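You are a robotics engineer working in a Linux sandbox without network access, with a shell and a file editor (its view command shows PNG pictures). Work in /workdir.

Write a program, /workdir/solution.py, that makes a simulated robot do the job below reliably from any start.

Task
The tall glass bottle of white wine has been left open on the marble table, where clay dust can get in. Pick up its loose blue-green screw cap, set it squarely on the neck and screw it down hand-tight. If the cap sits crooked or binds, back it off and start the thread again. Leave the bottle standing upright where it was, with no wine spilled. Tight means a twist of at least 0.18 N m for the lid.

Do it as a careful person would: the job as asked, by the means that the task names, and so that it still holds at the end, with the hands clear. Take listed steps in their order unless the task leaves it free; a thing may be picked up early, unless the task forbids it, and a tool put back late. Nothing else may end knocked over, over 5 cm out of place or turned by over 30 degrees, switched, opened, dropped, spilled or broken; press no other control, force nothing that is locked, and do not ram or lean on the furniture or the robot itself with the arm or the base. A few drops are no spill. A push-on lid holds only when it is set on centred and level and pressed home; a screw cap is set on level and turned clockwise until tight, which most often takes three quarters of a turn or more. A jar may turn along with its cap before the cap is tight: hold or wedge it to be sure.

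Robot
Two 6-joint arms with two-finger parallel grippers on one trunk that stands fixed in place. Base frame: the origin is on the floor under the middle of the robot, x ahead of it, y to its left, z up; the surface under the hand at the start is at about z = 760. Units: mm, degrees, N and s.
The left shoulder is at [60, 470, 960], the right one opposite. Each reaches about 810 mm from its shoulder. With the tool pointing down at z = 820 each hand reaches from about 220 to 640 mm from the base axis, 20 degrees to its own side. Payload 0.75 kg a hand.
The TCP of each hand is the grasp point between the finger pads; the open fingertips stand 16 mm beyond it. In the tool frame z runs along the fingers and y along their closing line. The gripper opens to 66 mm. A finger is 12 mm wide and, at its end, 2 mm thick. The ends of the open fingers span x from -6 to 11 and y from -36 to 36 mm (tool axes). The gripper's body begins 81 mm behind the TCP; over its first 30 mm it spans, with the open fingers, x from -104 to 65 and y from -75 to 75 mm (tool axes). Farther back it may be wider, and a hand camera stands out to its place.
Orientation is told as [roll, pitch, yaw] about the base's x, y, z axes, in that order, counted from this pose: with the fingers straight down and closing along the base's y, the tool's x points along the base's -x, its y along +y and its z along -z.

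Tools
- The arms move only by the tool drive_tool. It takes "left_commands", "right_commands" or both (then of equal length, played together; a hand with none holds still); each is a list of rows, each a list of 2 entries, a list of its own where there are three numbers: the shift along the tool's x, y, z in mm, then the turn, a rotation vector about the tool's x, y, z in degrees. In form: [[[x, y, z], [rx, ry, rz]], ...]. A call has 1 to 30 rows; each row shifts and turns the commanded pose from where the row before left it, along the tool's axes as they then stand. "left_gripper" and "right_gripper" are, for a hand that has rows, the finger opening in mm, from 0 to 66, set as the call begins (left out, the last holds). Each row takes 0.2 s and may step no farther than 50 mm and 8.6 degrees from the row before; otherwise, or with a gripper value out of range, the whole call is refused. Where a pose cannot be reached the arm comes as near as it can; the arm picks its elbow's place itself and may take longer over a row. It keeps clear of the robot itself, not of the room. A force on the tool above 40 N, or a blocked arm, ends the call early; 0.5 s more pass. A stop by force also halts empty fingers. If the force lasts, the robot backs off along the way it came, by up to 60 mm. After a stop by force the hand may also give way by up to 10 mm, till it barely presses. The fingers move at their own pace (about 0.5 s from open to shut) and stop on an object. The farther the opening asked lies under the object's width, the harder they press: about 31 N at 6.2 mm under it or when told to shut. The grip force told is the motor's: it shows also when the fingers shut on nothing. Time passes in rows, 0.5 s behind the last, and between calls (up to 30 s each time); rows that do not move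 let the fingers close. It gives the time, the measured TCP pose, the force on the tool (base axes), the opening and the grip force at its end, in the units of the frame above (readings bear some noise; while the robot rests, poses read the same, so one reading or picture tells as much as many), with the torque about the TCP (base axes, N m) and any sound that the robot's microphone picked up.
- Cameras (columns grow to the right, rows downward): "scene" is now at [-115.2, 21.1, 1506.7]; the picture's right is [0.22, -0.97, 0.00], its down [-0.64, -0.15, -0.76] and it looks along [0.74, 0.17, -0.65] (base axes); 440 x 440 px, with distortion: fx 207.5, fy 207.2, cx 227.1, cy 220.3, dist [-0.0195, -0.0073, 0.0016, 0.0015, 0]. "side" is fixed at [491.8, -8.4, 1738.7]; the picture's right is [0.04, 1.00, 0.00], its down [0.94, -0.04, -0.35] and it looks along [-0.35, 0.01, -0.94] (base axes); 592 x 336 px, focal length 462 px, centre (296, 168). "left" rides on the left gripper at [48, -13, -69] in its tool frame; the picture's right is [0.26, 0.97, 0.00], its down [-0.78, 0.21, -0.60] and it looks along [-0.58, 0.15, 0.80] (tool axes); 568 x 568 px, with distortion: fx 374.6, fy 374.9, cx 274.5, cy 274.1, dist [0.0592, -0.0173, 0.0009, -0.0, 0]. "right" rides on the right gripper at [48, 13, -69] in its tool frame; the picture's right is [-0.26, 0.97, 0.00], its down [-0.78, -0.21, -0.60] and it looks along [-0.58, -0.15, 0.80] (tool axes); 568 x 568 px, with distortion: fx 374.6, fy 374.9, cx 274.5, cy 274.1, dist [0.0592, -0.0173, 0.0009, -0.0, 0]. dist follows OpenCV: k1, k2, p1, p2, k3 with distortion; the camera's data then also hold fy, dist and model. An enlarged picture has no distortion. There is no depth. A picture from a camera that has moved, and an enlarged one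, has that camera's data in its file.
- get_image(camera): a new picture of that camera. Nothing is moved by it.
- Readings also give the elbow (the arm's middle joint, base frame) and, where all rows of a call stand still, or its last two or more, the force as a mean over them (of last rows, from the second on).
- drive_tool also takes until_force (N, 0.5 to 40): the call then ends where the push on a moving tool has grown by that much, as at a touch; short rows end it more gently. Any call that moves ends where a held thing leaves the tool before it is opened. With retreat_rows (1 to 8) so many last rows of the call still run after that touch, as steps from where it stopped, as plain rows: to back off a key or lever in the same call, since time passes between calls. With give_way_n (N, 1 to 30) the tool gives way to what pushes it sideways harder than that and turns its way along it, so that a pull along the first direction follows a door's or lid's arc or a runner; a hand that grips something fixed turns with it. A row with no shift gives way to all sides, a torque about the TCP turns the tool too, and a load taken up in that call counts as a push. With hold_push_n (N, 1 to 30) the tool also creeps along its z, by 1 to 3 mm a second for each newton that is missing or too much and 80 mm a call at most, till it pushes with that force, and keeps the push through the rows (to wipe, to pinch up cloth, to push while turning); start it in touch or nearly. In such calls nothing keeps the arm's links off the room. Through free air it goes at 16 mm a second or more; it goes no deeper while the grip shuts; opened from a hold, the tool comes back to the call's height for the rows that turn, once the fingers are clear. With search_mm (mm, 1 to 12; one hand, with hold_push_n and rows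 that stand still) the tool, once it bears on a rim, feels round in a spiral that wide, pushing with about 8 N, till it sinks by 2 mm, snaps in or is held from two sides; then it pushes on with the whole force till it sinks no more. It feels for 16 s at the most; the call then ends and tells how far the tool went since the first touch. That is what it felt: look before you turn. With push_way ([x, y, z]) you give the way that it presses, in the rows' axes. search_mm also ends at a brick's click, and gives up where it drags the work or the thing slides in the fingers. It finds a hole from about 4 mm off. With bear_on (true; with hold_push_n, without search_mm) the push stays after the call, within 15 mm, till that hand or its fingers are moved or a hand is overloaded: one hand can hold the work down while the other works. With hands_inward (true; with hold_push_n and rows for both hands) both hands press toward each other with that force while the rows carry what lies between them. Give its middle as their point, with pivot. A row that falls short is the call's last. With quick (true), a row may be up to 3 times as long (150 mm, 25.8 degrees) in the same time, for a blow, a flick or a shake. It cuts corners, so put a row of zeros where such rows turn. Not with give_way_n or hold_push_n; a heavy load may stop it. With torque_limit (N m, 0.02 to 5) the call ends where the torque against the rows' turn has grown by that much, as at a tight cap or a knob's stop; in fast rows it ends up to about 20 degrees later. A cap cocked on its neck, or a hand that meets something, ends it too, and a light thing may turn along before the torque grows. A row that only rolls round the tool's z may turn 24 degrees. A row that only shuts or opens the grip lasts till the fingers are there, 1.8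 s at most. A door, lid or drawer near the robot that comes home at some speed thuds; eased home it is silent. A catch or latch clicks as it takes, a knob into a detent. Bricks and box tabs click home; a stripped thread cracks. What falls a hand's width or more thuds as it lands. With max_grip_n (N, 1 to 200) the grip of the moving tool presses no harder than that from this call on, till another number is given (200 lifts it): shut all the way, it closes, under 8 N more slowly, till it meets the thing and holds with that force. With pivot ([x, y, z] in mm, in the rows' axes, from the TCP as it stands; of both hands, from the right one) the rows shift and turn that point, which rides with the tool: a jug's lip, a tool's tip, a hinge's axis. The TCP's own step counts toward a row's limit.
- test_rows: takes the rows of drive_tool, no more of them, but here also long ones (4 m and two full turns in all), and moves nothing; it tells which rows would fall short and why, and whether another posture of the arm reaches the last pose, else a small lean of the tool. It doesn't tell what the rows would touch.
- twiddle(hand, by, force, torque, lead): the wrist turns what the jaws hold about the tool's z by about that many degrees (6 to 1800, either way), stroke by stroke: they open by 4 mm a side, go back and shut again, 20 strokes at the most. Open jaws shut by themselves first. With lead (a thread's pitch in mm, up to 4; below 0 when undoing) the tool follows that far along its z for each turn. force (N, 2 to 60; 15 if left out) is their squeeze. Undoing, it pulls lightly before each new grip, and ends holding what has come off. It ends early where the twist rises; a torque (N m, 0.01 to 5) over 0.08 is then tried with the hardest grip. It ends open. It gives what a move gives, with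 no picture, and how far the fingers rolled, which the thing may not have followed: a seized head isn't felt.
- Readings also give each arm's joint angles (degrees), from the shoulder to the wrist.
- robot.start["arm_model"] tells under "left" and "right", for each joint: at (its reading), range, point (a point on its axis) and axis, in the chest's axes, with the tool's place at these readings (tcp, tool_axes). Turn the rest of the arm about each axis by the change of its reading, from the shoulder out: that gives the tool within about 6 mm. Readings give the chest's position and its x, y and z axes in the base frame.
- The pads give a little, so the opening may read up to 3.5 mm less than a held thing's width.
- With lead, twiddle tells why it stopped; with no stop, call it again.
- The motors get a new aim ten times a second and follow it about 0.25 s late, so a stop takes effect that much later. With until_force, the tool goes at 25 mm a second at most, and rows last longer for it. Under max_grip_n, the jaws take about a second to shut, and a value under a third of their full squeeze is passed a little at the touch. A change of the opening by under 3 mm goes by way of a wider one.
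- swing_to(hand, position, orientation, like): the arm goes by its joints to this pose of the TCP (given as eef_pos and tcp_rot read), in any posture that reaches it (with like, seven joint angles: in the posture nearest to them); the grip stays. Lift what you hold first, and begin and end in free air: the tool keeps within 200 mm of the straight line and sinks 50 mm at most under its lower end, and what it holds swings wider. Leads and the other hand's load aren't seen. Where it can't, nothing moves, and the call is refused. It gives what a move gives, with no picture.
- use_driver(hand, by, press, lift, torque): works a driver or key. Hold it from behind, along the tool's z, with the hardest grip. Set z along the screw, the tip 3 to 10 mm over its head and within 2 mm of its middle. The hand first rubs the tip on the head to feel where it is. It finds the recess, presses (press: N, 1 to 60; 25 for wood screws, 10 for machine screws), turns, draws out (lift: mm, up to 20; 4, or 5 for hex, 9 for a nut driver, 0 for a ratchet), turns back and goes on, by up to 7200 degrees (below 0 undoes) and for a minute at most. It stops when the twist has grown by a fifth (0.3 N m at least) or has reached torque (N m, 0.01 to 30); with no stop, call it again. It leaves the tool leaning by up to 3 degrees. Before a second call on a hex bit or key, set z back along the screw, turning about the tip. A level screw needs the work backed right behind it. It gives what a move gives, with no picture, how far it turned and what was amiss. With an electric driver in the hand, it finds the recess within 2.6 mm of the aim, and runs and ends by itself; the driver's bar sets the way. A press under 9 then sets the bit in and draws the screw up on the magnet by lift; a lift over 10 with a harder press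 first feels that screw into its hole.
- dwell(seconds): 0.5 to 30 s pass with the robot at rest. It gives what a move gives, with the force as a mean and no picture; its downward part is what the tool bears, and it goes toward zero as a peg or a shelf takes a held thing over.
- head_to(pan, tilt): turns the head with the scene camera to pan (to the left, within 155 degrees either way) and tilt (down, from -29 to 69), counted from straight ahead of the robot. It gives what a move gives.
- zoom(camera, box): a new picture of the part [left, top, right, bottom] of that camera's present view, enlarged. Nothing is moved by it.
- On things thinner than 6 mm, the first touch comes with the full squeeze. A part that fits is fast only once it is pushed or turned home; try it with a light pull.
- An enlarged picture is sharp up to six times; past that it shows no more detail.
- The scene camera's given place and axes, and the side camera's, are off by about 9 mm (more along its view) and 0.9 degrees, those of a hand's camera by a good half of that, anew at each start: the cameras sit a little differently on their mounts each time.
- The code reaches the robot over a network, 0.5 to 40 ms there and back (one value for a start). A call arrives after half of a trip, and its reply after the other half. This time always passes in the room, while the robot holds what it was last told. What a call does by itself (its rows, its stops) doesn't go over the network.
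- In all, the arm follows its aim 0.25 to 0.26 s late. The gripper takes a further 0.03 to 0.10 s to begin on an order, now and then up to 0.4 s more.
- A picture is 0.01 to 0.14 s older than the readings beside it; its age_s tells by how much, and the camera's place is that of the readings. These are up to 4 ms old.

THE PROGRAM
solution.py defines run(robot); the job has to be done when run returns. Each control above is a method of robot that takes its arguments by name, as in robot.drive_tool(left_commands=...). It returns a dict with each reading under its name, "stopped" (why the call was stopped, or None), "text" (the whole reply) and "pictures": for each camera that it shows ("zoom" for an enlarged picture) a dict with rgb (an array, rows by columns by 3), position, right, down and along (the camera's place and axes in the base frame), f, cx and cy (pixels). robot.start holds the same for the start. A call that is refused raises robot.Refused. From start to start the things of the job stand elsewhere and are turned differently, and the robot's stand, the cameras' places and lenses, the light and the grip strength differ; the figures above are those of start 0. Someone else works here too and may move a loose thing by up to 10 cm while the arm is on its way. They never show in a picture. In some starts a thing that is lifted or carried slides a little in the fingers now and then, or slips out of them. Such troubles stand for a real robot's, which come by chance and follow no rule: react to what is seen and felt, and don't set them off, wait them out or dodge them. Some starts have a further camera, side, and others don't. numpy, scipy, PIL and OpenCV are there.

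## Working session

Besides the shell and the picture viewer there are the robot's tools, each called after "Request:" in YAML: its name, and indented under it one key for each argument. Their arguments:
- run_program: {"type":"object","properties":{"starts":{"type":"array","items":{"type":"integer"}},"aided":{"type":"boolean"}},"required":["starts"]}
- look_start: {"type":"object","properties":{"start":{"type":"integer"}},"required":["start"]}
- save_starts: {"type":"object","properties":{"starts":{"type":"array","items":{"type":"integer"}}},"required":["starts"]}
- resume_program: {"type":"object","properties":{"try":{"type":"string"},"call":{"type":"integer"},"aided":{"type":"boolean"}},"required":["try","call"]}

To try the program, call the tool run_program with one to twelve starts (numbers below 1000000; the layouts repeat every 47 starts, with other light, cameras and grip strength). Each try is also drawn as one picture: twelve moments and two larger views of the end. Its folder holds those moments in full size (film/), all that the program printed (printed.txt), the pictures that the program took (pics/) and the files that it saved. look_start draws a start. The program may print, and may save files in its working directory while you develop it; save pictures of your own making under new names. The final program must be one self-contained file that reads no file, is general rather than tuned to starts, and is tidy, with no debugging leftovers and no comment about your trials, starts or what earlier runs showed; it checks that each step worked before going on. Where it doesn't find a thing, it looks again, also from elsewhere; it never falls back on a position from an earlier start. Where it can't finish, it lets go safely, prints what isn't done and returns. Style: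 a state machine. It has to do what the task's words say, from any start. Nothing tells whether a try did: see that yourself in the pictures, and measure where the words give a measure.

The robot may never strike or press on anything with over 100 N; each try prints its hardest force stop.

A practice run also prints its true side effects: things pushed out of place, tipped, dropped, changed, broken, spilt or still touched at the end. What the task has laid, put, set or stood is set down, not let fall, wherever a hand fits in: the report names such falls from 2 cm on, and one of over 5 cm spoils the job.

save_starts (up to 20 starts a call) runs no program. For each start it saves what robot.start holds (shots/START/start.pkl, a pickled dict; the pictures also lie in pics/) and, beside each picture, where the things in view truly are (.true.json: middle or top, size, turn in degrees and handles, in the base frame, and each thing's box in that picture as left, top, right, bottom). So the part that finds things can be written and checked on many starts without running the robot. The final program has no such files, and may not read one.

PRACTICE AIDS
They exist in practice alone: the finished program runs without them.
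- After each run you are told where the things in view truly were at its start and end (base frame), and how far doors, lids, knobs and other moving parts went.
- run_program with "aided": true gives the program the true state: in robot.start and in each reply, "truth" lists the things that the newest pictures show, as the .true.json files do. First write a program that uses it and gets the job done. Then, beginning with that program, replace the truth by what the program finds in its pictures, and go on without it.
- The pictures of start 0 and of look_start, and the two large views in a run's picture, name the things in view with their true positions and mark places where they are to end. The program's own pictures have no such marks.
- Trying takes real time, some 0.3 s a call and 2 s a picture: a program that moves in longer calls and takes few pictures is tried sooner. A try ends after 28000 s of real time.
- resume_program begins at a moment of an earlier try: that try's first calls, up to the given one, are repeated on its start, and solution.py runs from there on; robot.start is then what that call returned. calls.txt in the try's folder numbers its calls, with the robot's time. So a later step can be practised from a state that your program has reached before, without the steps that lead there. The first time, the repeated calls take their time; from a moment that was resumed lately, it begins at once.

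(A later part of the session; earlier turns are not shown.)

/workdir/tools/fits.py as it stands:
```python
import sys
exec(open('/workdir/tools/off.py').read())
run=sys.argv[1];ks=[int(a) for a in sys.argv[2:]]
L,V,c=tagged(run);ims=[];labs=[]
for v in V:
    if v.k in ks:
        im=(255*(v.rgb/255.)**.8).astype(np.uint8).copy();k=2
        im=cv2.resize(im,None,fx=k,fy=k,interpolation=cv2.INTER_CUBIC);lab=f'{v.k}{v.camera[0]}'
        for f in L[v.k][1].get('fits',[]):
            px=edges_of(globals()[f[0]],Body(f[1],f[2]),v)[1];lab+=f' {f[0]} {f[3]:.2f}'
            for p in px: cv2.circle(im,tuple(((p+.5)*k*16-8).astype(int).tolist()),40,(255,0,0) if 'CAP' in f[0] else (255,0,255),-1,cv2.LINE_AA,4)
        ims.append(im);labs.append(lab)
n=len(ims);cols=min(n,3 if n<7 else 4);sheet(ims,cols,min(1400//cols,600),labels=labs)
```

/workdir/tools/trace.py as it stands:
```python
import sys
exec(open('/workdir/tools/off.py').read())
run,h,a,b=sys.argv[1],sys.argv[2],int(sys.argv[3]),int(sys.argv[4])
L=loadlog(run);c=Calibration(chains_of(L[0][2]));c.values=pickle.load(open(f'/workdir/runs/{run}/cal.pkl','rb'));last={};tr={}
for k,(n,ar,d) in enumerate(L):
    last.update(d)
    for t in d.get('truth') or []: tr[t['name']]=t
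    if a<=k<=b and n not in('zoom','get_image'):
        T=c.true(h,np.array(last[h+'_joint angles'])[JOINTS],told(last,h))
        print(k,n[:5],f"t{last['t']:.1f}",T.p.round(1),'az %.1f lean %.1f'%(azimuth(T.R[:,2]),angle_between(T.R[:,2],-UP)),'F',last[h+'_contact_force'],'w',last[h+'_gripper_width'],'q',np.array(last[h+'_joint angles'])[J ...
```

```bash
cd /workdir && grep -n " NECK 0" runs/029_start140/diag.txt | head -8 | cut -c1-110; grep " NECK 0" runs/029_start140/diag.txt | tail -9 | cut -c1-110; python3 tools/fits.py 029_start140 63 65 110 209 226 236; python3 tools/trace.py 029_start138 right 29 38 | cut -c1-150; sed -n 2p runs/029_start138/diag.txt
```

```text
26:[63]      l NECK 0.49 [ 354.    60.5 1061.6] d [  6.6 -10.7   8.5] tilt 1.6
30:[65]      l NECK 0.52 [ 354.3   60.5 1062. ] d [ 0.3 -0.   0.4] tilt 2.0
34:[76]      l NECK 0.52 [ 354.6   60.2 1062.6] d [ 0.4 -0.3  0.7] tilt 2.3
35:[76]      r NECK 0.18 [ 349.9   57.6 1065.7] d [-4.2 -0.5 -0.3] tilt 0.2
39:[81]      l NECK 0.52 [ 354.2   60.7 1062.7] d [-0.5  0.4  0. ] tilt 2.9
40:[81]      r NECK 0.18 [ 350.5   58.3 1064.3] d [-1.8 -1.5 -0.1] tilt 0.3
44:[91]      l NECK 0.53 [ 354.8   59.9 1063.3] d [ 0.6 -0.8  0.6] tilt 2.9
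45:[91]      r NECK 0.09 [ 355.4   60.5 1067.1] d [0.8 3.  0.4] tilt 0.1
[178]      r NECK 0.16 [ 350.9   59.5 1065.4] d [-2.6  0.6 -0.2] tilt 0.2
[209]      l NECK 0.50 [ 345.7   69.1 1053.4] d [-1.8 -2.2  0.5] tilt 0.2
[211]      l NECK 0.52 [ 345.4   69.4 1053.5] d [-0.3  0.3  0.1] tilt 0.1
[217]      l NECK 0.55 [ 344.3   70.9 1053.7] d [-1.1  1.5  0.2] tilt 1.8
[217]      r NECK 0.59 [ 343.9   68.3 1058.4] d [ 0.4 -0.5  2.1] tilt 0.4
[221]      l NECK 0.56 [ 343.6   72.  1053.7] d [-0.6  1.1  0.1] tilt 3.9
[221]      r NECK 0.50 [ 343.2   66.7 1057.6] d [ 0.7 -3.4 -1.2] tilt 0.4
[226]      l NECK 0.57 [ 344.3   71.2 1054.3] d [ 0.7 -0.7  0.6] tilt 4.1
[226]      r NECK 0.46 [ 343.8   68.2 1058.6] d [ 0.8 -1.3  1.7] tilt 0.7
29 drive t21.9 [ 421.3 -250.  1027.6] az 35.7 lean 38.1 F [0.8, -0.5, 5.6] w 66.1 q [ 31.2  -8.7 114.9   5.3  31.1   6.3] C [370.0, -70.0, 772.0] B [4
31 drive t23.5 [ 398.1 -173.8  928.6] az 42.6 lean 41.6 F [1.5, 2.0, 6.3] w 66.1 q [ 42.3   3.5 123.6   4.7   6.5   0.8] C [370.0, -70.0, 772.0] B [47
33 drive t25.2 [ 330.1 -125.1  841.6] az 52.1 lean 44.9 F [1.7, 2.8, 6.2] w 66.1 q [ 53.5  15.2 132.5  -2.  -17.5   1.7] C [370.0, -70.0, 772.0] B [47
36 drive t27.7 [333.9 -82.5 815.2] az 51.9 lean 45.6 F [-5.8, -9.2, 5.3] w 66.1 q [ 57.6  24.1 125.   10.1 -19.9  -6.2] C [370.0, -70.0, 772.0] B [470
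37 drive t28.4 [332.7 -83.3 811.6] az 52.0 lean 44.8 F [-6.6, -9.0, 3.9] w 66.1 q [ 57.6  24.5 124.9  10.2 -19.3  -7.3] C [370.0, -70.0, 772.0] B [470
[25] [1.8, -0.5, -0.0, -1.1, -2.0, -0.6, 0.6, 6.4, 4.6, 0.1, -0.4, -0.4, -1.7, -0.4, -0.2, 1.2, 5.5, -1.2, 2.6, -0.7, -4.2, 0.5, 0.1, -0.0, -3.8, 10.1, 13.5, 0.9, 0.1, 1.8]
```

View /workdir/out/a.png

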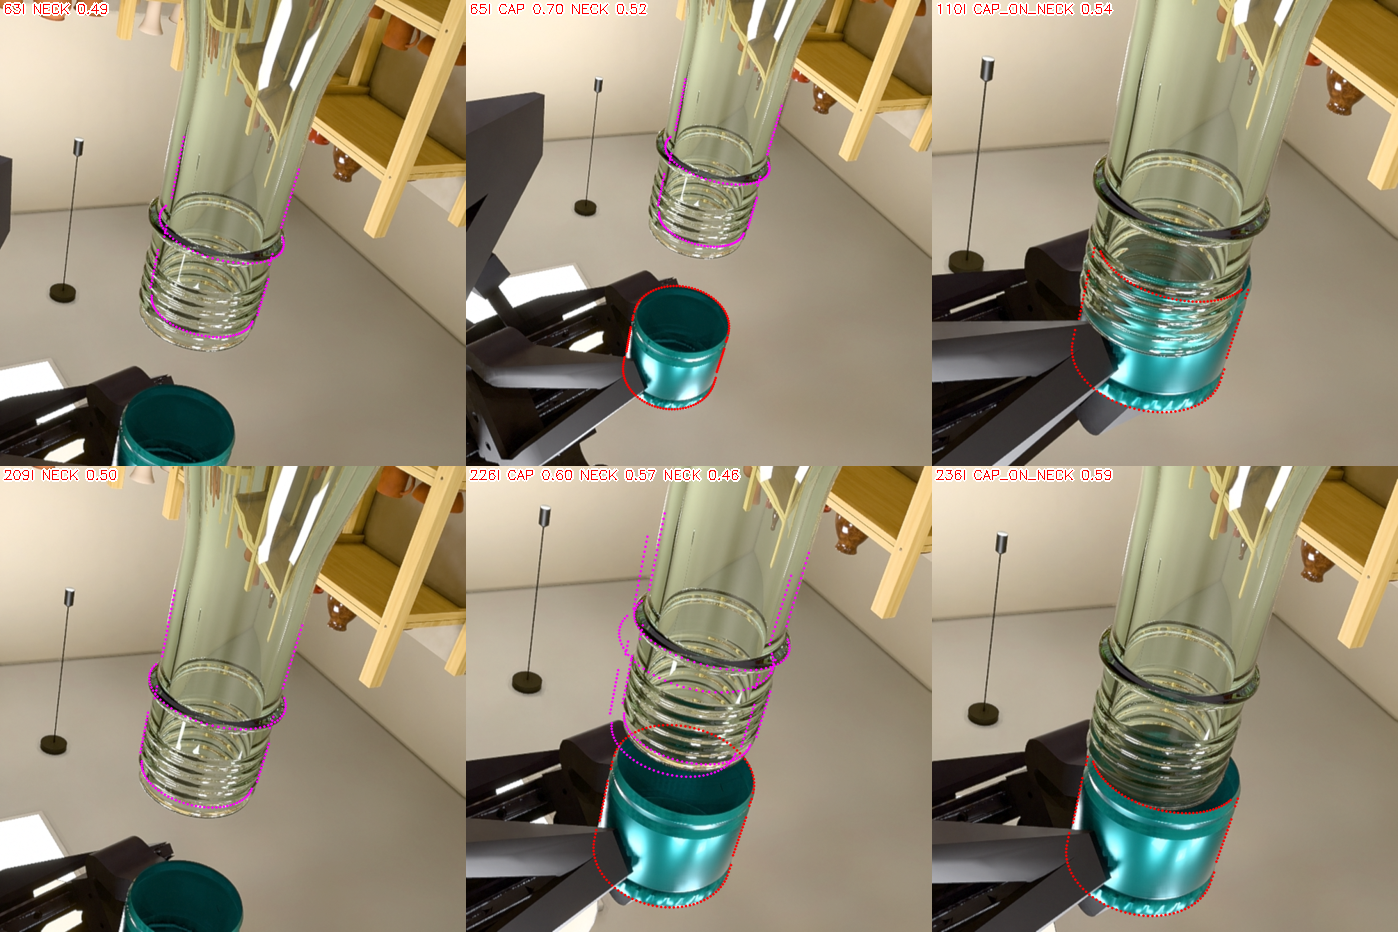

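```bash
cd /workdir && python3 tools/fits.py 029_start140 64 75 216 240 && cp out/a.png out/b.png && python3 tools/fits.py 029_start138 35 38 && python3 -c "
import cv2,numpy as np
a=cv2.imread('out/b.png');b=cv2.imread('out/a.png');h=a.shape[0]//2;w=a.shape[1]//3
b=cv2.resize(b,(2*w,h));a[h:,w:]=b;cv2.imwrite('out/a.png',a)"
```

```text
(no output)
```

View /workdir/out/a.png

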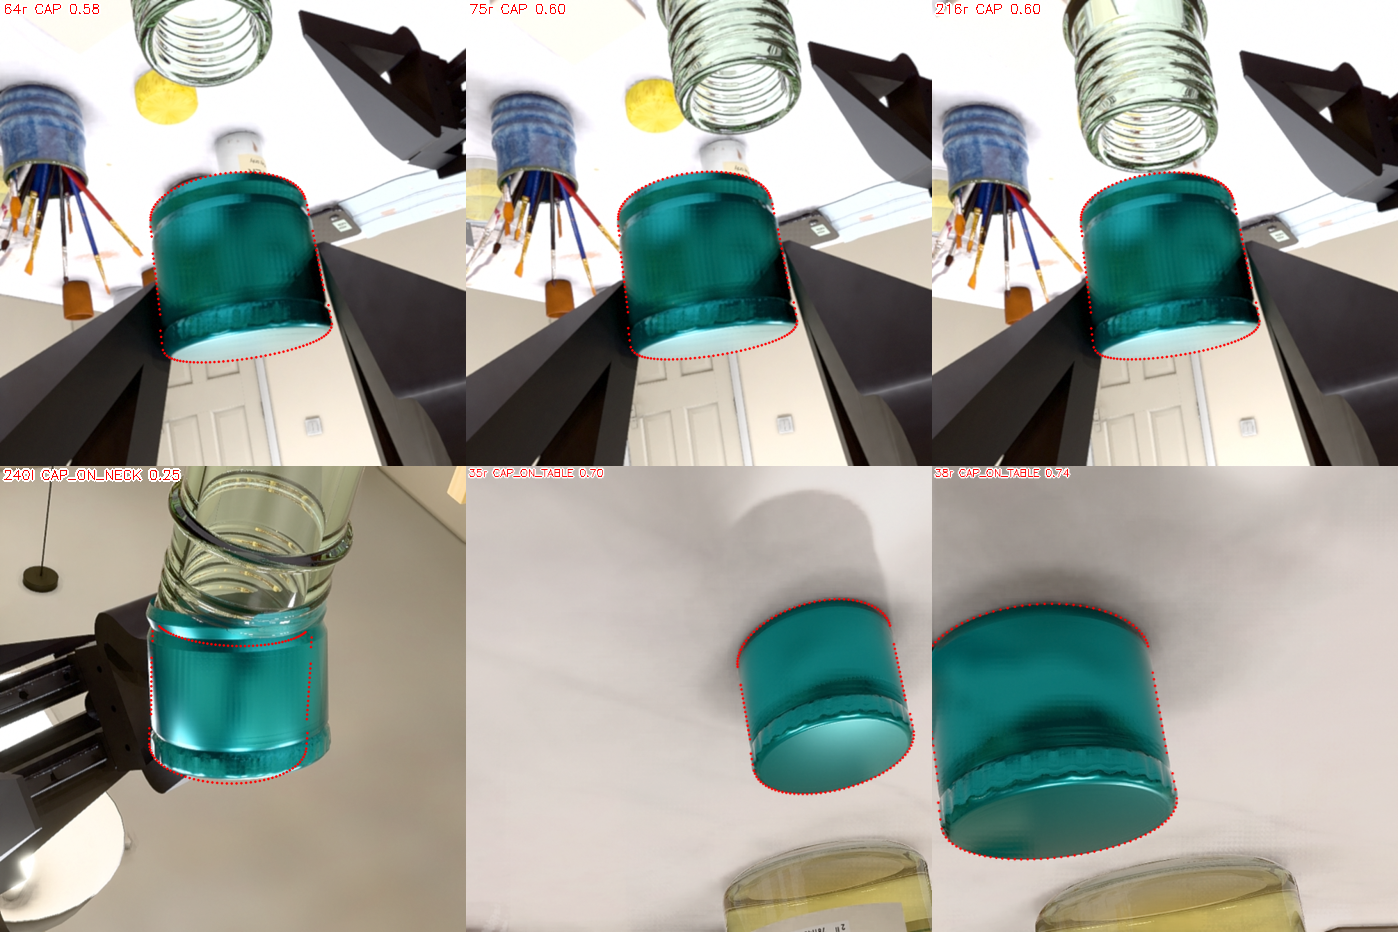

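```bash
cd /workdir && wc -l dev/*.py && cat build.sh && ls && ls runs 2>/dev/null | tail -20
```

```text
   106 dev/c1.py
   112 dev/c2.py
    34 dev/e1.py
    15 dev/e10.py
    24 dev/e11.py
    26 dev/e12.py
    22 dev/e13.py
    17 dev/e2.py
    16 dev/e3.py
    30 dev/e4.py
    24 dev/e5.py
    24 dev/e6.py
    11 dev/e7.py
    21 dev/e8.py
    15 dev/e9.py
    23 dev/f1.py
    18 dev/g1.py
    33 dev/harness.py
    68 dev/lib0.py
   202 dev/p1_geom.py
   156 dev/p2_calib.py
   225 dev/p3_rig.py
    81 dev/p4_things.py
   188 dev/p5_vision.py
   256 dev/p6_plan.py
   570 dev/p7_job.py
    26 dev/rec.py
     9 dev/x_common.py
  2352 total
#!/bin/bash
cd /workdir
if [ "$1" = final ]; then cat dev/p[0-9]*.py > solution.py; else cat dev/p[0-9]*.py dev/rec.py dev/harness.py $(for n in "$@"; do echo dev/$n.py; done) > solution.py; fi
python3 -m py_compile solution.py; date
__pycache__
build.sh
dev
out
pics
runs
shots
solution.py
start0
tools
027_start146
027_start99
028_start129
028_start130
028_start131
028_start146
028_start193
028_start99
029_start131
029_start132
029_start133
029_start134
029_start135
029_start136
029_start137
029_start138
029_start139
029_start140
029_start141
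029_start99
```

```bash
cd /workdir && cat dev/p7_job.py
```

```text
# ---------------------------------------------------------------- the job

# Hand poses high over the table: bearing and distance from the shoulder, height, the fingers' way, lean and roll.
LOOKOUTS = [(54, 360, 1150, 44, 10, 0), (32, 340, 1130, 59, 25, 0), (44, 390, 1128, 54, 45, 0), (60, 330, 1130, 14, 35, 0),
            (34, 310, 1160, 4, 5, 0), (42, 360, 1140, 39, 22, 30), (24, 380, 1135, 29, 40, -20)]
PARKED = LOOKOUTS[-1]
WORK_AREA = np.array([(200, 420, TABLE), (200, -420, TABLE), (560, 0, TABLE + BOTTLE_HEIGHT)])
HEAD_TILT = 48
TIGHT_TWIST, FIRM_TWIST = 0.3, 0.2
LANDING_FORCE = 15.0
MOST_TURN = 620
MOST_VISITS = 12


class Moved(Trouble):
    """The bottle or the cap is no longer where it was seen."""


class Job:
    """A state machine: each state is a method that does one step, checks it and returns the next state."""

    def __init__(self, robot):
        self.robot, self.rig = robot, Rig(robot)
        self.planner = Planner(self.rig.chains)
        self.bottle = self.cap = self.plan = self.capper = self.helper = None
        self.held = None      # the cap in the capper's tool frame, while that carries it
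        self.neck = None      # the mouth where the helper's camera places it
        self.mouth = None     # the mouth where the capper has to aim
        self.tip = 0.0        # how far the bottle is tipped toward the helper
        self.free_places = []
        self.on_neck = self.tight = False
        self.misses = []      # where the cap has landed on the rim, counted from the mouth
        self.aim = np.zeros(3)

    def run(self):
        state, visits = self.survey, Counter()
        while state:
            visits[state] += 1
            if visits[state] > MOST_VISITS:
                state = self.give_up
            try:
                state = state()
            except (Trouble, self.robot.Refused) as trouble:
                print(f"{state.__name__}: {trouble}")
                state = self.recover

    # ------------------------------------------------------------ states

    def survey(self):
        """Look round the table with both hands, to learn how the arms and cameras truly stand."""
        rig, views = self.rig, []
        rig.turn_head(0, HEAD_TILT)
        for lookout in LOOKOUTS:
            rig.drive({arm: arm.aims([self.lookout_posture(arm, lookout)], 35)[0] for arm in rig.arms.values()})
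            views += [rig.look(hand) for hand in HANDS]
        for hand, arm in rig.arms.items():
            rig.calibration.fit_fingers([view for view in views if view.camera == hand], arm.told(), arm.opening())
        rig.calibration.fit(views + [rig.zoom("scene", (560, y, 830), 310) for y in (150, -150)])
        return self.find

    def find(self):
        """Find the bottle and the cap, with the head first and then with the hands from several places."""
        bottle = cap = None
        for view in self.search_views(*self.rig.arms.values()):
            bottle = bottle or self.find_bottle(view)
            cap = cap or self.find_cap(view) or (bottle and self.find_cap_on(bottle, view.camera))
            if bottle and cap:
                self.bottle, self.cap = bottle, cap
                self.on_neck = cap.p[2] > TABLE + BOTTLE_HEIGHT / 2
                self.free_places.append((bottle if self.on_neck else cap).p)
                return self.come_to_cap if self.on_neck else self.approach
        raise Trouble("the cap is not to be seen" if bottle else "no standing bottle is to be seen")

    def approach(self):
        plan, pose = self.planner.choose(self.cap.middle, self.bottle.p)
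        self.adopt(plan)
        self.move(self.capper, backed_off(pose, PICK_RUN_UP))
        return self.pick

    def pick(self):
        """Close in on the cap by the hand's own camera, take it and lift it."""
        arm, cap = self.capper, self.cap
        axes = leaning(azimuth(arm.tool().R[:, 2]), self.plan.lean)
        for distance, reach in ((30, 25), (0, 10)):
            cap = self.sight(CAP_ON_TABLE, arm.name, cap, reach, "the cap on the table")
            goal = backed_off(pick_pose(cap.middle, axes), distance)
            if np.linalg.norm(goal.p - arm.tool().p) > 8:
                arm.line(goal.shifted(2 * UP), 10)
            arm.settle(goal, 1.5 + distance / 20, 1.5 + distance / 20)
        self.held = cap.seen_from(arm.tool())
        if not 2 * CAP_RADIUS - 6 < arm.grip(0) < 2 * CAP_RADIUS + 3:
            self.held = None
            raise Trouble("the fingers did not close on the cap")
        arm.line(goal.shifted(25 * UP))
        arm.line(backed_off(goal, PICK_RUN_UP).shifted(15 * UP))
        return self.carry

    def carry(self):
        """Bring the cap over the neck."""
        self.check_held()
        plan, _ = self.planner.choose(self.cap.middle, self.bottle.p, self.plan)
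        if plan.grasp != self.plan.grasp:
            return self.set_down
        self.adopt(plan)
        self.move(self.capper, self.over_neck(HOVER))
        return self.watch

    def come_to_cap(self):
        """Bring the empty capper over a cap that already sits on the neck."""
        plans = self.planner.plans(self.bottle.p)
        if not plans:
            raise Trouble("no hand reaches the neck")
        self.adopt(plans[0])
        self.move(self.capper, self.at_cap(np.mean(self.plan.stroke)).shifted(60 * UP))
        self.capper.line(self.capper.tool().shifted(-15 * UP))
        self.sight_cap_on_neck(24)
        return self.watch

    def watch(self):
        """Bring the helper's camera to the neck."""
        self.move(self.helper, self.planner.watching_pose(self.plan, self.bottle.p))
        if self.on_neck:
            cap = self.sight(CAP_ON_NECK, self.helper.name, Body(self.bottle.p - SEAT_DEPTH * UP), 24, "the cap on the neck", 3)
            self.neck = Body(cap.p + SEAT_DEPTH * UP)
            return self.hold
        self.neck = self.sight(NECK, self.helper.name, self.bottle, 24, "the neck")
        self.mouth = (self.bottle.p + self.neck.p) / 2
        return self.align

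    def align(self):
        """Level the cap and bring it over the middle of the mouth, by both hands' cameras."""
        arm, self.aim = self.capper, best_aim(self.misses, self.plan.seating)
        for _ in range(8):
            offset, axis = self.measure_carried()
            if angle_between(self.held.axis, leaning(0, self.plan.lean)[2]) > 14:
                print("the cap has turned in the fingers")
                return self.set_down
            if offset[2] < 14 and np.hypot(*(offset - self.aim)[:2]) < 0.9 and angle_between(axis, UP) < 2:
                break
            goal = self.over_neck(17 if offset[2] > 28 else 8)
            if np.linalg.norm(goal.p - arm.tool().p) > 8:
                arm.line(goal.shifted(2 * UP), 10)
            arm.settle(goal, 0.5, 2.5)
        return self.seat

    def seat(self):
        """Lower the cap onto the thread and let it settle there."""
        arm = self.capper
        offsets = [pose.outer(self.held.p) - self.mouth for pose in self.lower(arm, self.over_neck(-SEAT_DEPTH), 0)]
        depth, _ = self.measure_on_neck()
        if depth < SEAT_DEPTH - 4:
            print("the cap did not go down on the neck")
            self.misses.append(next((offset for offset in offsets if offset[2] < 2), offsets[-1]) * [1, 1, 0])
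            return self.lift_off
        self.mouth = arm.tool().outer(self.held.p) + depth * UP
        arm.ease()
        self.held, self.on_neck = None, True
        self.draw_back()
        return self.hold

    def hold(self):
        """See that the cap sits squarely, and take the neck with the helper."""
        depth, tilt = self.measure_on_neck()
        if depth < SEAT_DEPTH - 1.5 or tilt > 5:
            print("the cap sits crooked")
            return self.back_off
        if not self.plan.holds_upright and depth < SNUG_DEPTH:
            return self.run_down
        self.hold_neck()
        return self.screw

    def run_down(self):
        """Turn the cap down the easy part of the thread, where the bottle needs no holding."""
        rehearsal = self.rehearse()
        for _ in range(int(MOST_TURN / np.ptp(self.plan.stroke))):
            self.stroke(*rehearsal)
            if self.measure_on_neck()[0] > SNUG_DEPTH + 0.3:
                self.draw_back()
                return self.hold
        print("the cap binds")
        return self.back_off

    def screw(self):
        """Turn the cap clockwise, stroke by stroke, until it twice refuses to go on. An unheld bottle is pressed down."""
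        rehearsal, turned, stops = self.rehearse(), 0.0, 0
        press, most = (3, MOST_TURN) if self.plan.hold else (9, 140)
        while stops < 2 and turned < most:
            angle, stopped = self.stroke(*rehearsal, press)
            turned += angle
            stops = (stops + 1 if angle < 32 else 1) if stopped else 0
        self.tight = stops == 2
        return self.inspect

    def inspect(self):
        """Let go of the bottle and see that the cap stopped at the foot of the thread."""
        self.release_neck()
        self.draw_back()
        depth, tilt = self.measure_on_neck()
        if depth < TIGHT_DEPTH - 0.7 or tilt > 5:
            print("the cap binds, or its thread has not caught")
            self.tight = False
            return self.back_off
        return self.finish if self.tight else self.recover if self.plan.hold else self.give_up

    def back_off(self):
        """Unscrew a cap that sits crooked or binds, until it lifts off."""
        arm, (first, last) = self.capper, self.plan.stroke
        if self.plan.holds_upright:
            self.hold_neck()
        for _ in range(10):
            self.take_cap(last)
            for way in np.linspace(last, first, 8)[1:]:
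                self.turn_to(way)
            rest = arm.tool()
            for rise in (5, 10, 15):
                arm.correct(rest.shifted(rise * UP), 0, 0)
            if arm.tool().p[2] - rest.p[2] > 8 and arm.grips():
                self.held, self.on_neck = self.cap.seen_from(rest), False
                return self.lift_off
            arm.ease()
            arm.grip(LOOSE)
        raise Trouble("the cap does not come off")

    def lift_off(self):
        self.lift_clear(14)
        return self.align

    def set_down(self):
        """Put the carried cap back on the table, to take it anew."""
        self.put_cap_down()
        return self.recover

    def recover(self):
        """Get both hands clear of the bottle and look again."""
        self.planner.failed += [self.plan] * bool(self.plan)
        if not (self.held and self.capper.grips()):
            self.clear_hands()
            return self.find
        self.lift_clear(HOVER)
        self.park(self.helper)
        self.park(self.capper)
        self.bottle = next(filter(None, map(self.find_bottle, self.search_views(self.helper))), None) or self.bottle
        return self.carry

    def finish(self):
        self.clear_hands()
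        bottle = self.find_bottle(self.rig.zoom("scene", WORK_AREA, 40))
        if not (bottle and self.find_cap_on(bottle, "scene")):
            raise Trouble("the capped bottle is not to be seen standing")
        print("done: the cap is screwed down tight and the bottle stands upright")

    def give_up(self):
        for step in (self.put_cap_down, self.clear_hands):
            try:
                step()
            except (Trouble, self.robot.Refused) as trouble:
                print(trouble)
        print("not done: " + ("the last look at the bottle failed" if self.tight else
                              "the cap is not screwed down tight" if self.on_neck else "the cap is not on the bottle"))

    # ------------------------------------------------------------ looking

    def search_views(self, *arms):
        rig = self.rig
        yield rig.zoom("scene", WORK_AREA, 40)
        for pan in (35, -35, 0):
            rig.turn_head(pan, HEAD_TILT)
            yield rig.zoom("scene", WORK_AREA @ rot(-pan * UP), 40)
        for lookout in LOOKOUTS[:3] + [PARKED]:
            for arm in arms:
                arm.swing([self.lookout_posture(arm, lookout)])
                yield rig.look(arm.name)

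    def close_look_at_bottle(self, camera, guess):
        view = self.rig.zoom(camera, [guess.p, guess.p - BOTTLE_HEIGHT * UP], 55)
        return locate(BOTTLE, view, guess, 14, 0.5, 3), view

    def find_bottle(self, view):
        found = (self.close_look_at_bottle(view.camera, guess) for guess in bottle_places(view)[:3] if guess.match > 0.24)
        return next((bottle for bottle, look in found if bottle.match > GOOD_MATCH and holds_wine(bottle, look)), None)

    def find_cap(self, view):
        found = (locate(CAP_ON_TABLE, self.rig.zoom(view.camera, guess.middle, 45), guess, 10, 1, 3)
                 for guess in cap_places(view)[:3])
        return next((cap for cap in found if cap.match > GOOD_MATCH), None)

    def find_cap_on(self, bottle, camera):
        cap = locate(CAP, self.rig.zoom(camera, bottle.p, 45), Body(bottle.p - SEAT_DEPTH * UP), 14, 4)
        return cap if cap.match > GOOD_MATCH else None

    def sight(self, shape, camera, guess, reach, name, tilt=1.0):
        """Find a thing close to where it is expected."""
        points = shape.outline(guess, self.rig.lens(camera).pose.p)[0]
        body = locate(shape, self.rig.zoom(camera, points, reach + 3), guess, reach, tilt)
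        if body.match < GOOD_MATCH or np.linalg.norm(body.p - guess.p) > 1.6 * reach:
            raise Moved(f"{name} is not where it was")
        return body

    def check_bottle(self):
        """Raise if the head sees the bottle in another place. An arm that hides it is no reason to stop."""
        bottle, _ = self.close_look_at_bottle("scene", self.bottle)
        if bottle.match < GOOD_MATCH:
            bottle = self.find_bottle(self.rig.zoom("scene", WORK_AREA, 40)) or self.bottle
        if np.hypot(*(bottle.p - self.bottle.p)[:2]) > 14:
            self.bottle = bottle
            raise Moved("the bottle has been moved")

    def check_held(self):
        """See how the cap lies in the fingers."""
        arm = self.capper
        if not arm.grips():
            raise Moved("the cap has slipped out")
        view = self.rig.look(arm.name)
        cap = locate(CAP, view, self.held.carried_by(arm.tool()), 12, 12)
        if cap.match > GOOD_MATCH:
            self.held = cap.seen_from(arm.tool())

    def sight_cap_on_neck(self, reach):
        guess = Body(self.mouth - SEAT_DEPTH * UP).carried_by(self.tipped())
        self.cap = self.sight(CAP, self.capper.name, guess, reach, "the cap on the neck", 3)
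        self.mouth = self.mouth + self.cap.p - guess.p

    def side_look(self, shape, expected, reach):
        """The helper's view of the neck, and in it the cap, which is expected at an offset from the mouth."""
        view = self.rig.zoom(self.helper.name, [self.neck.p - 44 * UP, self.neck.p + expected.p + CAP_HEIGHT * UP], 8 + reach)
        cap = locate(shape, view, Body(self.neck.p + expected.p, expected.axis), reach, 6)
        if cap.match < FAIR_MATCH:
            raise Moved("the cap is not at the neck")
        return view, cap

    def measure_carried(self):
        """The carried cap's offset from the mouth and its axis. Brings `held` and `mouth` up to date."""
        arm = self.capper
        if not arm.grips():
            raise Moved("the cap has slipped out")
        cap = self.held.carried_by(arm.tool())
        view = self.rig.zoom(arm.name, [cap.p + CAP_HEIGHT * UP, cap.p - 25 * UP], 24)
        cap = locate(CAP, view, cap, 10, 10)
        if cap.match < FAIR_MATCH:
            raise Moved("the cap is not to be seen in the fingers")
        expected = cap.p - self.mouth
        side, seen = self.side_look(CAP, Body(expected, cap.axis), 22 if expected[2] > 28 else 8)
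        self.neck = locate(NECK, side, self.neck, 8, 0.8, 4)
        if self.neck.match < GOOD_MATCH:
            raise Moved("the neck is not where it was")
        offset, axis, sight = seen.p - self.neck.p, seen.axis, self.neck.p - side.pose.p
        offsets = [(offset, sight, (0.3, 0.4, 0.0045 * np.linalg.norm(sight)))]
        if offset[2] < 26:
            neck = locate(NECK, view, Body(cap.p - offset), 3, 0.8, 0.5)
            if neck.match > 0.3:
                offsets.append((cap.p - neck.p, neck.p - view.pose.p, (0.55, 20, 20)))
        offset = fused(offsets)
        axis = unit(fused([(axis, sight * [1, 1, 0], (0.7, 1, 2.5)), (cap.axis, (cap.p - view.pose.p) * [1, 1, 0], (0.7, 1, 2.5))]))
        self.held, self.mouth = Body(cap.p, axis).seen_from(arm.tool()), cap.p - offset
        return offset, axis

    def measure_on_neck(self):
        """How far the cap covers the neck, and its tilt."""
        view, cap = self.side_look(CAP_ON_NECK, Body(-0.6 * SEAT_DEPTH * UP), 13)
        depth = depth_on_neck(cap, view)
        if depth is None:
            raise Moved("the neck is not under the cap")
        if depth > SEAT_DEPTH - 3:
            self.neck = Body(cap.p + depth * UP)
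        return depth, cap.tilt

    # ------------------------------------------------------------ moving

    def adopt(self, plan):
        self.plan, self.capper, self.helper = plan, self.rig.arms[plan.capper], self.rig.arms[plan.helper]
        self.mouth = self.bottle.p
        self.park(self.helper)

    @staticmethod
    def lookout_posture(arm, lookout):
        bearing, distance, height, way, lean, roll = lookout
        inward = -np.sign(arm.chain.shoulder[1])
        place = np.r_[(arm.chain.shoulder + distance * heading(inward * bearing))[:2], height]
        return max(arm.chain.solutions(Pose(place, leaning(inward * way, lean) @ rot([0, 0, -inward * roll]))), key=lambda q: q[4])

    def over_neck(self, height):
        held = self.held if height < HOVER else Body(self.held.p, leaning(0, self.plan.lean)[2])
        return carrying_pose(held, self.mouth + self.aim + height * UP, self.plan.seating, self.plan.lean)

    def tipped(self):
        return tipping(self.mouth, self.plan.hold[0] if self.tip else 0, self.tip)

    def at_cap(self, way):
        return self.tipped() * turning_pose(self.mouth + (CAP_HEIGHT / 2 - SEAT_DEPTH) * UP, way, self.plan.lean)

    def way(self):
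        """The capper's compass way about the bottle's axis."""
        return azimuth(self.capper.tool().R[:, 2] @ self.tipped().R)

    def route(self, arm, goal):
        other = next(each for each in self.rig.arms.values() if each is not arm)
        shape = np.r_[hand_points(arm.opening()), HELD_CAP[:len(HELD_CAP) * arm.grips()]]
        obstacle = arm_points(other.chain, other.posture(), hand_points(other.opening()))
        return self.planner.route(arm.name, arm.posture(), goal, shape, self.bottle.p, obstacle)

    def move(self, arm, pose):
        """Go to a pose round the bottle, with a look at the bottle after each leg of the way."""
        goal, loaded = self.planner.posture(arm.name, pose, 3), arm.grips()
        if goal is None:
            raise Trouble(f"the {arm.name} arm cannot reach {np.round(pose.p)}")
        for corner in self.route(arm, goal):
            start = arm.posture()
            legs = int(np.linalg.norm(arm.chain.pose(corner).p - arm.tool().p) / 130) + 1
            for leg in np.linspace(start, corner, legs + 1)[1:]:
                arm.swing([leg])
                if loaded and not arm.grips():
                    raise Moved("the cap has slipped out")
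                self.check_bottle()

    def park(self, arm):
        goal = self.lookout_posture(arm, PARKED)
        if np.abs(goal - arm.posture()).max() > 6:
            arm.swing(self.route(arm, goal) if self.bottle else [goal])

    def clear_hands(self):
        """Open both hands, draw them straight back from what they are at, and park them."""
        self.held = None
        if self.tip:
            self.release_neck()
        arms = (self.capper, self.helper) if self.plan else self.rig.arms.values()
        for arm in arms:
            if arm.opening() < FULLY_OPEN - 3:
                arm.ease()
                arm.grip(FULLY_OPEN)
            tool = arm.tool()
            near = tool.p[2] < TABLE + 70 or (self.bottle and np.linalg.norm(tool.p - self.bottle.p + 25 * UP) < 80)
            for clear in (backed_off(tool, 70), backed_off(tool, 25).shifted(50 * UP), tool.shifted(60 * UP)) * bool(near):
                if self.planner.posture(arm.name, clear, 3) is not None:
                    arm.line(clear)
                    break
        for arm in arms:
            self.park(arm)

    @staticmethod
    def lower(arm, goal, beyond):
        """Feel down toward a pose, in small steps that keep the hand over it, until something bears the hand.
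        Returns the poses on the way."""
        poses = [arm.tool()]
        for height in np.arange(poses[0].p[2] - goal.p[2], -beyond - 13, -2.5)[1:]:
            arm.correct(goal.shifted(height * UP), 0, np.array([0.5, 0, 0, 0.5, 0.5, 0.5]))
            poses.append(arm.tool())
            if poses[-1].p[2] - goal.p[2] - height > 8 or arm.read("contact_force")[2] > LANDING_FORCE:
                break
        return poses

    def lift_clear(self, height):
        """If the carried cap is at the neck, lift it straight up to a height over the mouth."""
        tool = self.capper.tool()
        offset = tool.outer(self.held.p) - self.mouth
        if np.hypot(*offset[:2]) < 30 and offset[2] < height:
            self.capper.line(tool.shifted((height - offset[2]) * UP), 6)
        self.release_neck()

    def put_cap_down(self):
        if not (self.held and self.capper.grips()):
            return
        self.lift_clear(HOVER)
        self.park(self.helper)
        arm = self.capper
        places = [np.r_[place[:2], TABLE] for place in self.free_places]
        picks = [(*self.planner.pick(*self.plan.grasp, place + CAP_HEIGHT / 2 * UP, self.bottle.p), place) for place in places]
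        pose, _, place = max(picks, key=lambda pick: pick[1], default=(None, 0, None))
        if pose is None:
            raise Trouble("no free place to put the cap down")
        pose = Pose(place + CAP_HEIGHT / 2 * UP - pose.R @ self.held.middle, pose.R)
        self.move(arm, pose.shifted(60 * UP))
        arm.line(pose.shifted(20 * UP))
        self.lower(arm, pose, 12)
        arm.ease()
        arm.grip(FULLY_OPEN)
        self.held = None

    def draw_back(self):
        self.capper.grip(FULLY_OPEN)
        self.capper.line(backed_off(self.capper.tool(), 25))

    def hold_neck(self):
        """Take the neck with the helper. Where that falls short, the capper tips the capped bottle toward it."""
        arm, hold = self.helper, self.plan.hold
        if not hold or arm.grips():
            return
        arm.line(backed_off(holding_pose(self.neck.p, *hold), 28))
        cap = self.sight(CAP_ON_NECK, arm.name, Body(self.neck.p - SEAT_DEPTH * UP), 10, "the cap on the neck", 3)
        goal = holding_pose(cap.p + SEAT_DEPTH * UP, *hold)
        if hold[2]:
            self.take_cap(np.mean(self.plan.stroke))
            self.tip_bottle(hold[2])
        arm.line(goal, 10)
        arm.settle(goal, 1.0, 3)
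        arm.ease()
        if not 21 < arm.grip(0) < 34:
            raise Trouble("the fingers did not close on the neck")

    def release_neck(self):
        arm = self.helper
        if self.tip and not self.capper.grips():
            self.take_cap(np.mean(self.plan.stroke))
        if arm.shut:
            arm.ease()
            arm.grip(FULLY_OPEN)
            arm.line(backed_off(arm.tool(), HOLD_RUN_UP))
        if self.tip:
            self.tip_bottle(0)

    def tip_bottle(self, angle):
        arm, way = self.capper, self.way()
        for self.tip in np.linspace(self.tip, angle, 6)[1:]:
            arm.go(arm.postures([self.at_cap(way)]), 8)
        arm.ease()

    def open_hand_to(self, way):
        """Bring the loose fingers round the cap and turn them to a compass way."""
        arm, now = self.capper, self.way()
        if np.linalg.norm(arm.tool().p - self.at_cap(now).p) > 8 and not arm.shut:
            arm.line(self.at_cap(now), 10)
        if abs(arm.opening() - LOOSE) > 5:
            arm.grip(LOOSE)
        arm.go(arm.postures([self.at_cap(now + turn) for turn in np.linspace(0, wrap(way - now), 9)[1:]]), learn=0.5)
        arm.settle(self.at_cap(way), 1.5, 2)

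    def take_cap(self, way):
        arm = self.capper
        self.open_hand_to(way)
        self.sight_cap_on_neck(8)
        arm.settle(self.at_cap(way), 1.0, 2)
        arm.ease()
        if not 2 * CAP_RADIUS - 6 < arm.grip(0) < 2 * CAP_RADIUS + 3:
            raise Trouble("the fingers did not close on the cap")

    def turn_to(self, way, shift=np.zeros(3)):
        """Turn the capper a little about the neck. Returns the twist that it then bears."""
        arm = self.capper
        halfway = way + wrap(self.way() - way) / 2
        arm.go(arm.postures([self.at_cap(each).shifted(shift) for each in (halfway, way)]))
        return arm.read("torque")[2]

    def rehearse(self):
        """A stroke with loose fingers. Returns its ways, the twist that friction alone shows, and the arm's drift."""
        first, last = self.plan.stroke
        ways = np.linspace(first, last, round((first - last) / 7) + 1)
        self.open_hand_to(first)
        self.sight_cap_on_neck(8)
        start, idle = self.mouth, [self.turn_to(way) for way in ways[1:]]
        self.sight_cap_on_neck(8)
        drift, self.mouth = self.mouth - start, start
        return ways, np.array(idle), drift

    def stroke(self, ways, idle, drift, press=3):
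        """Take the cap, turn it clockwise and let go. Returns the angle and whether the cap resisted."""
        self.take_cap(ways[0])
        arm, width, twists = self.capper, self.capper.opening(), []
        for way, friction, share in zip(ways[1:], idle, np.linspace(0, 1, len(ways))[1:]):
            twists.append(self.turn_to(way, share * drift - press * UP) - friction)
            resists = twists[-1] > TIGHT_TWIST or sum(twists[-3:]) > 3 * FIRM_TWIST + 0.06 or arm.opening() < width - 1.5
            if resists:
                break
        arm.ease()
        arm.grip(LOOSE)
        return ways[0] - way, resists


def run(robot):
    Job(robot).run()
```

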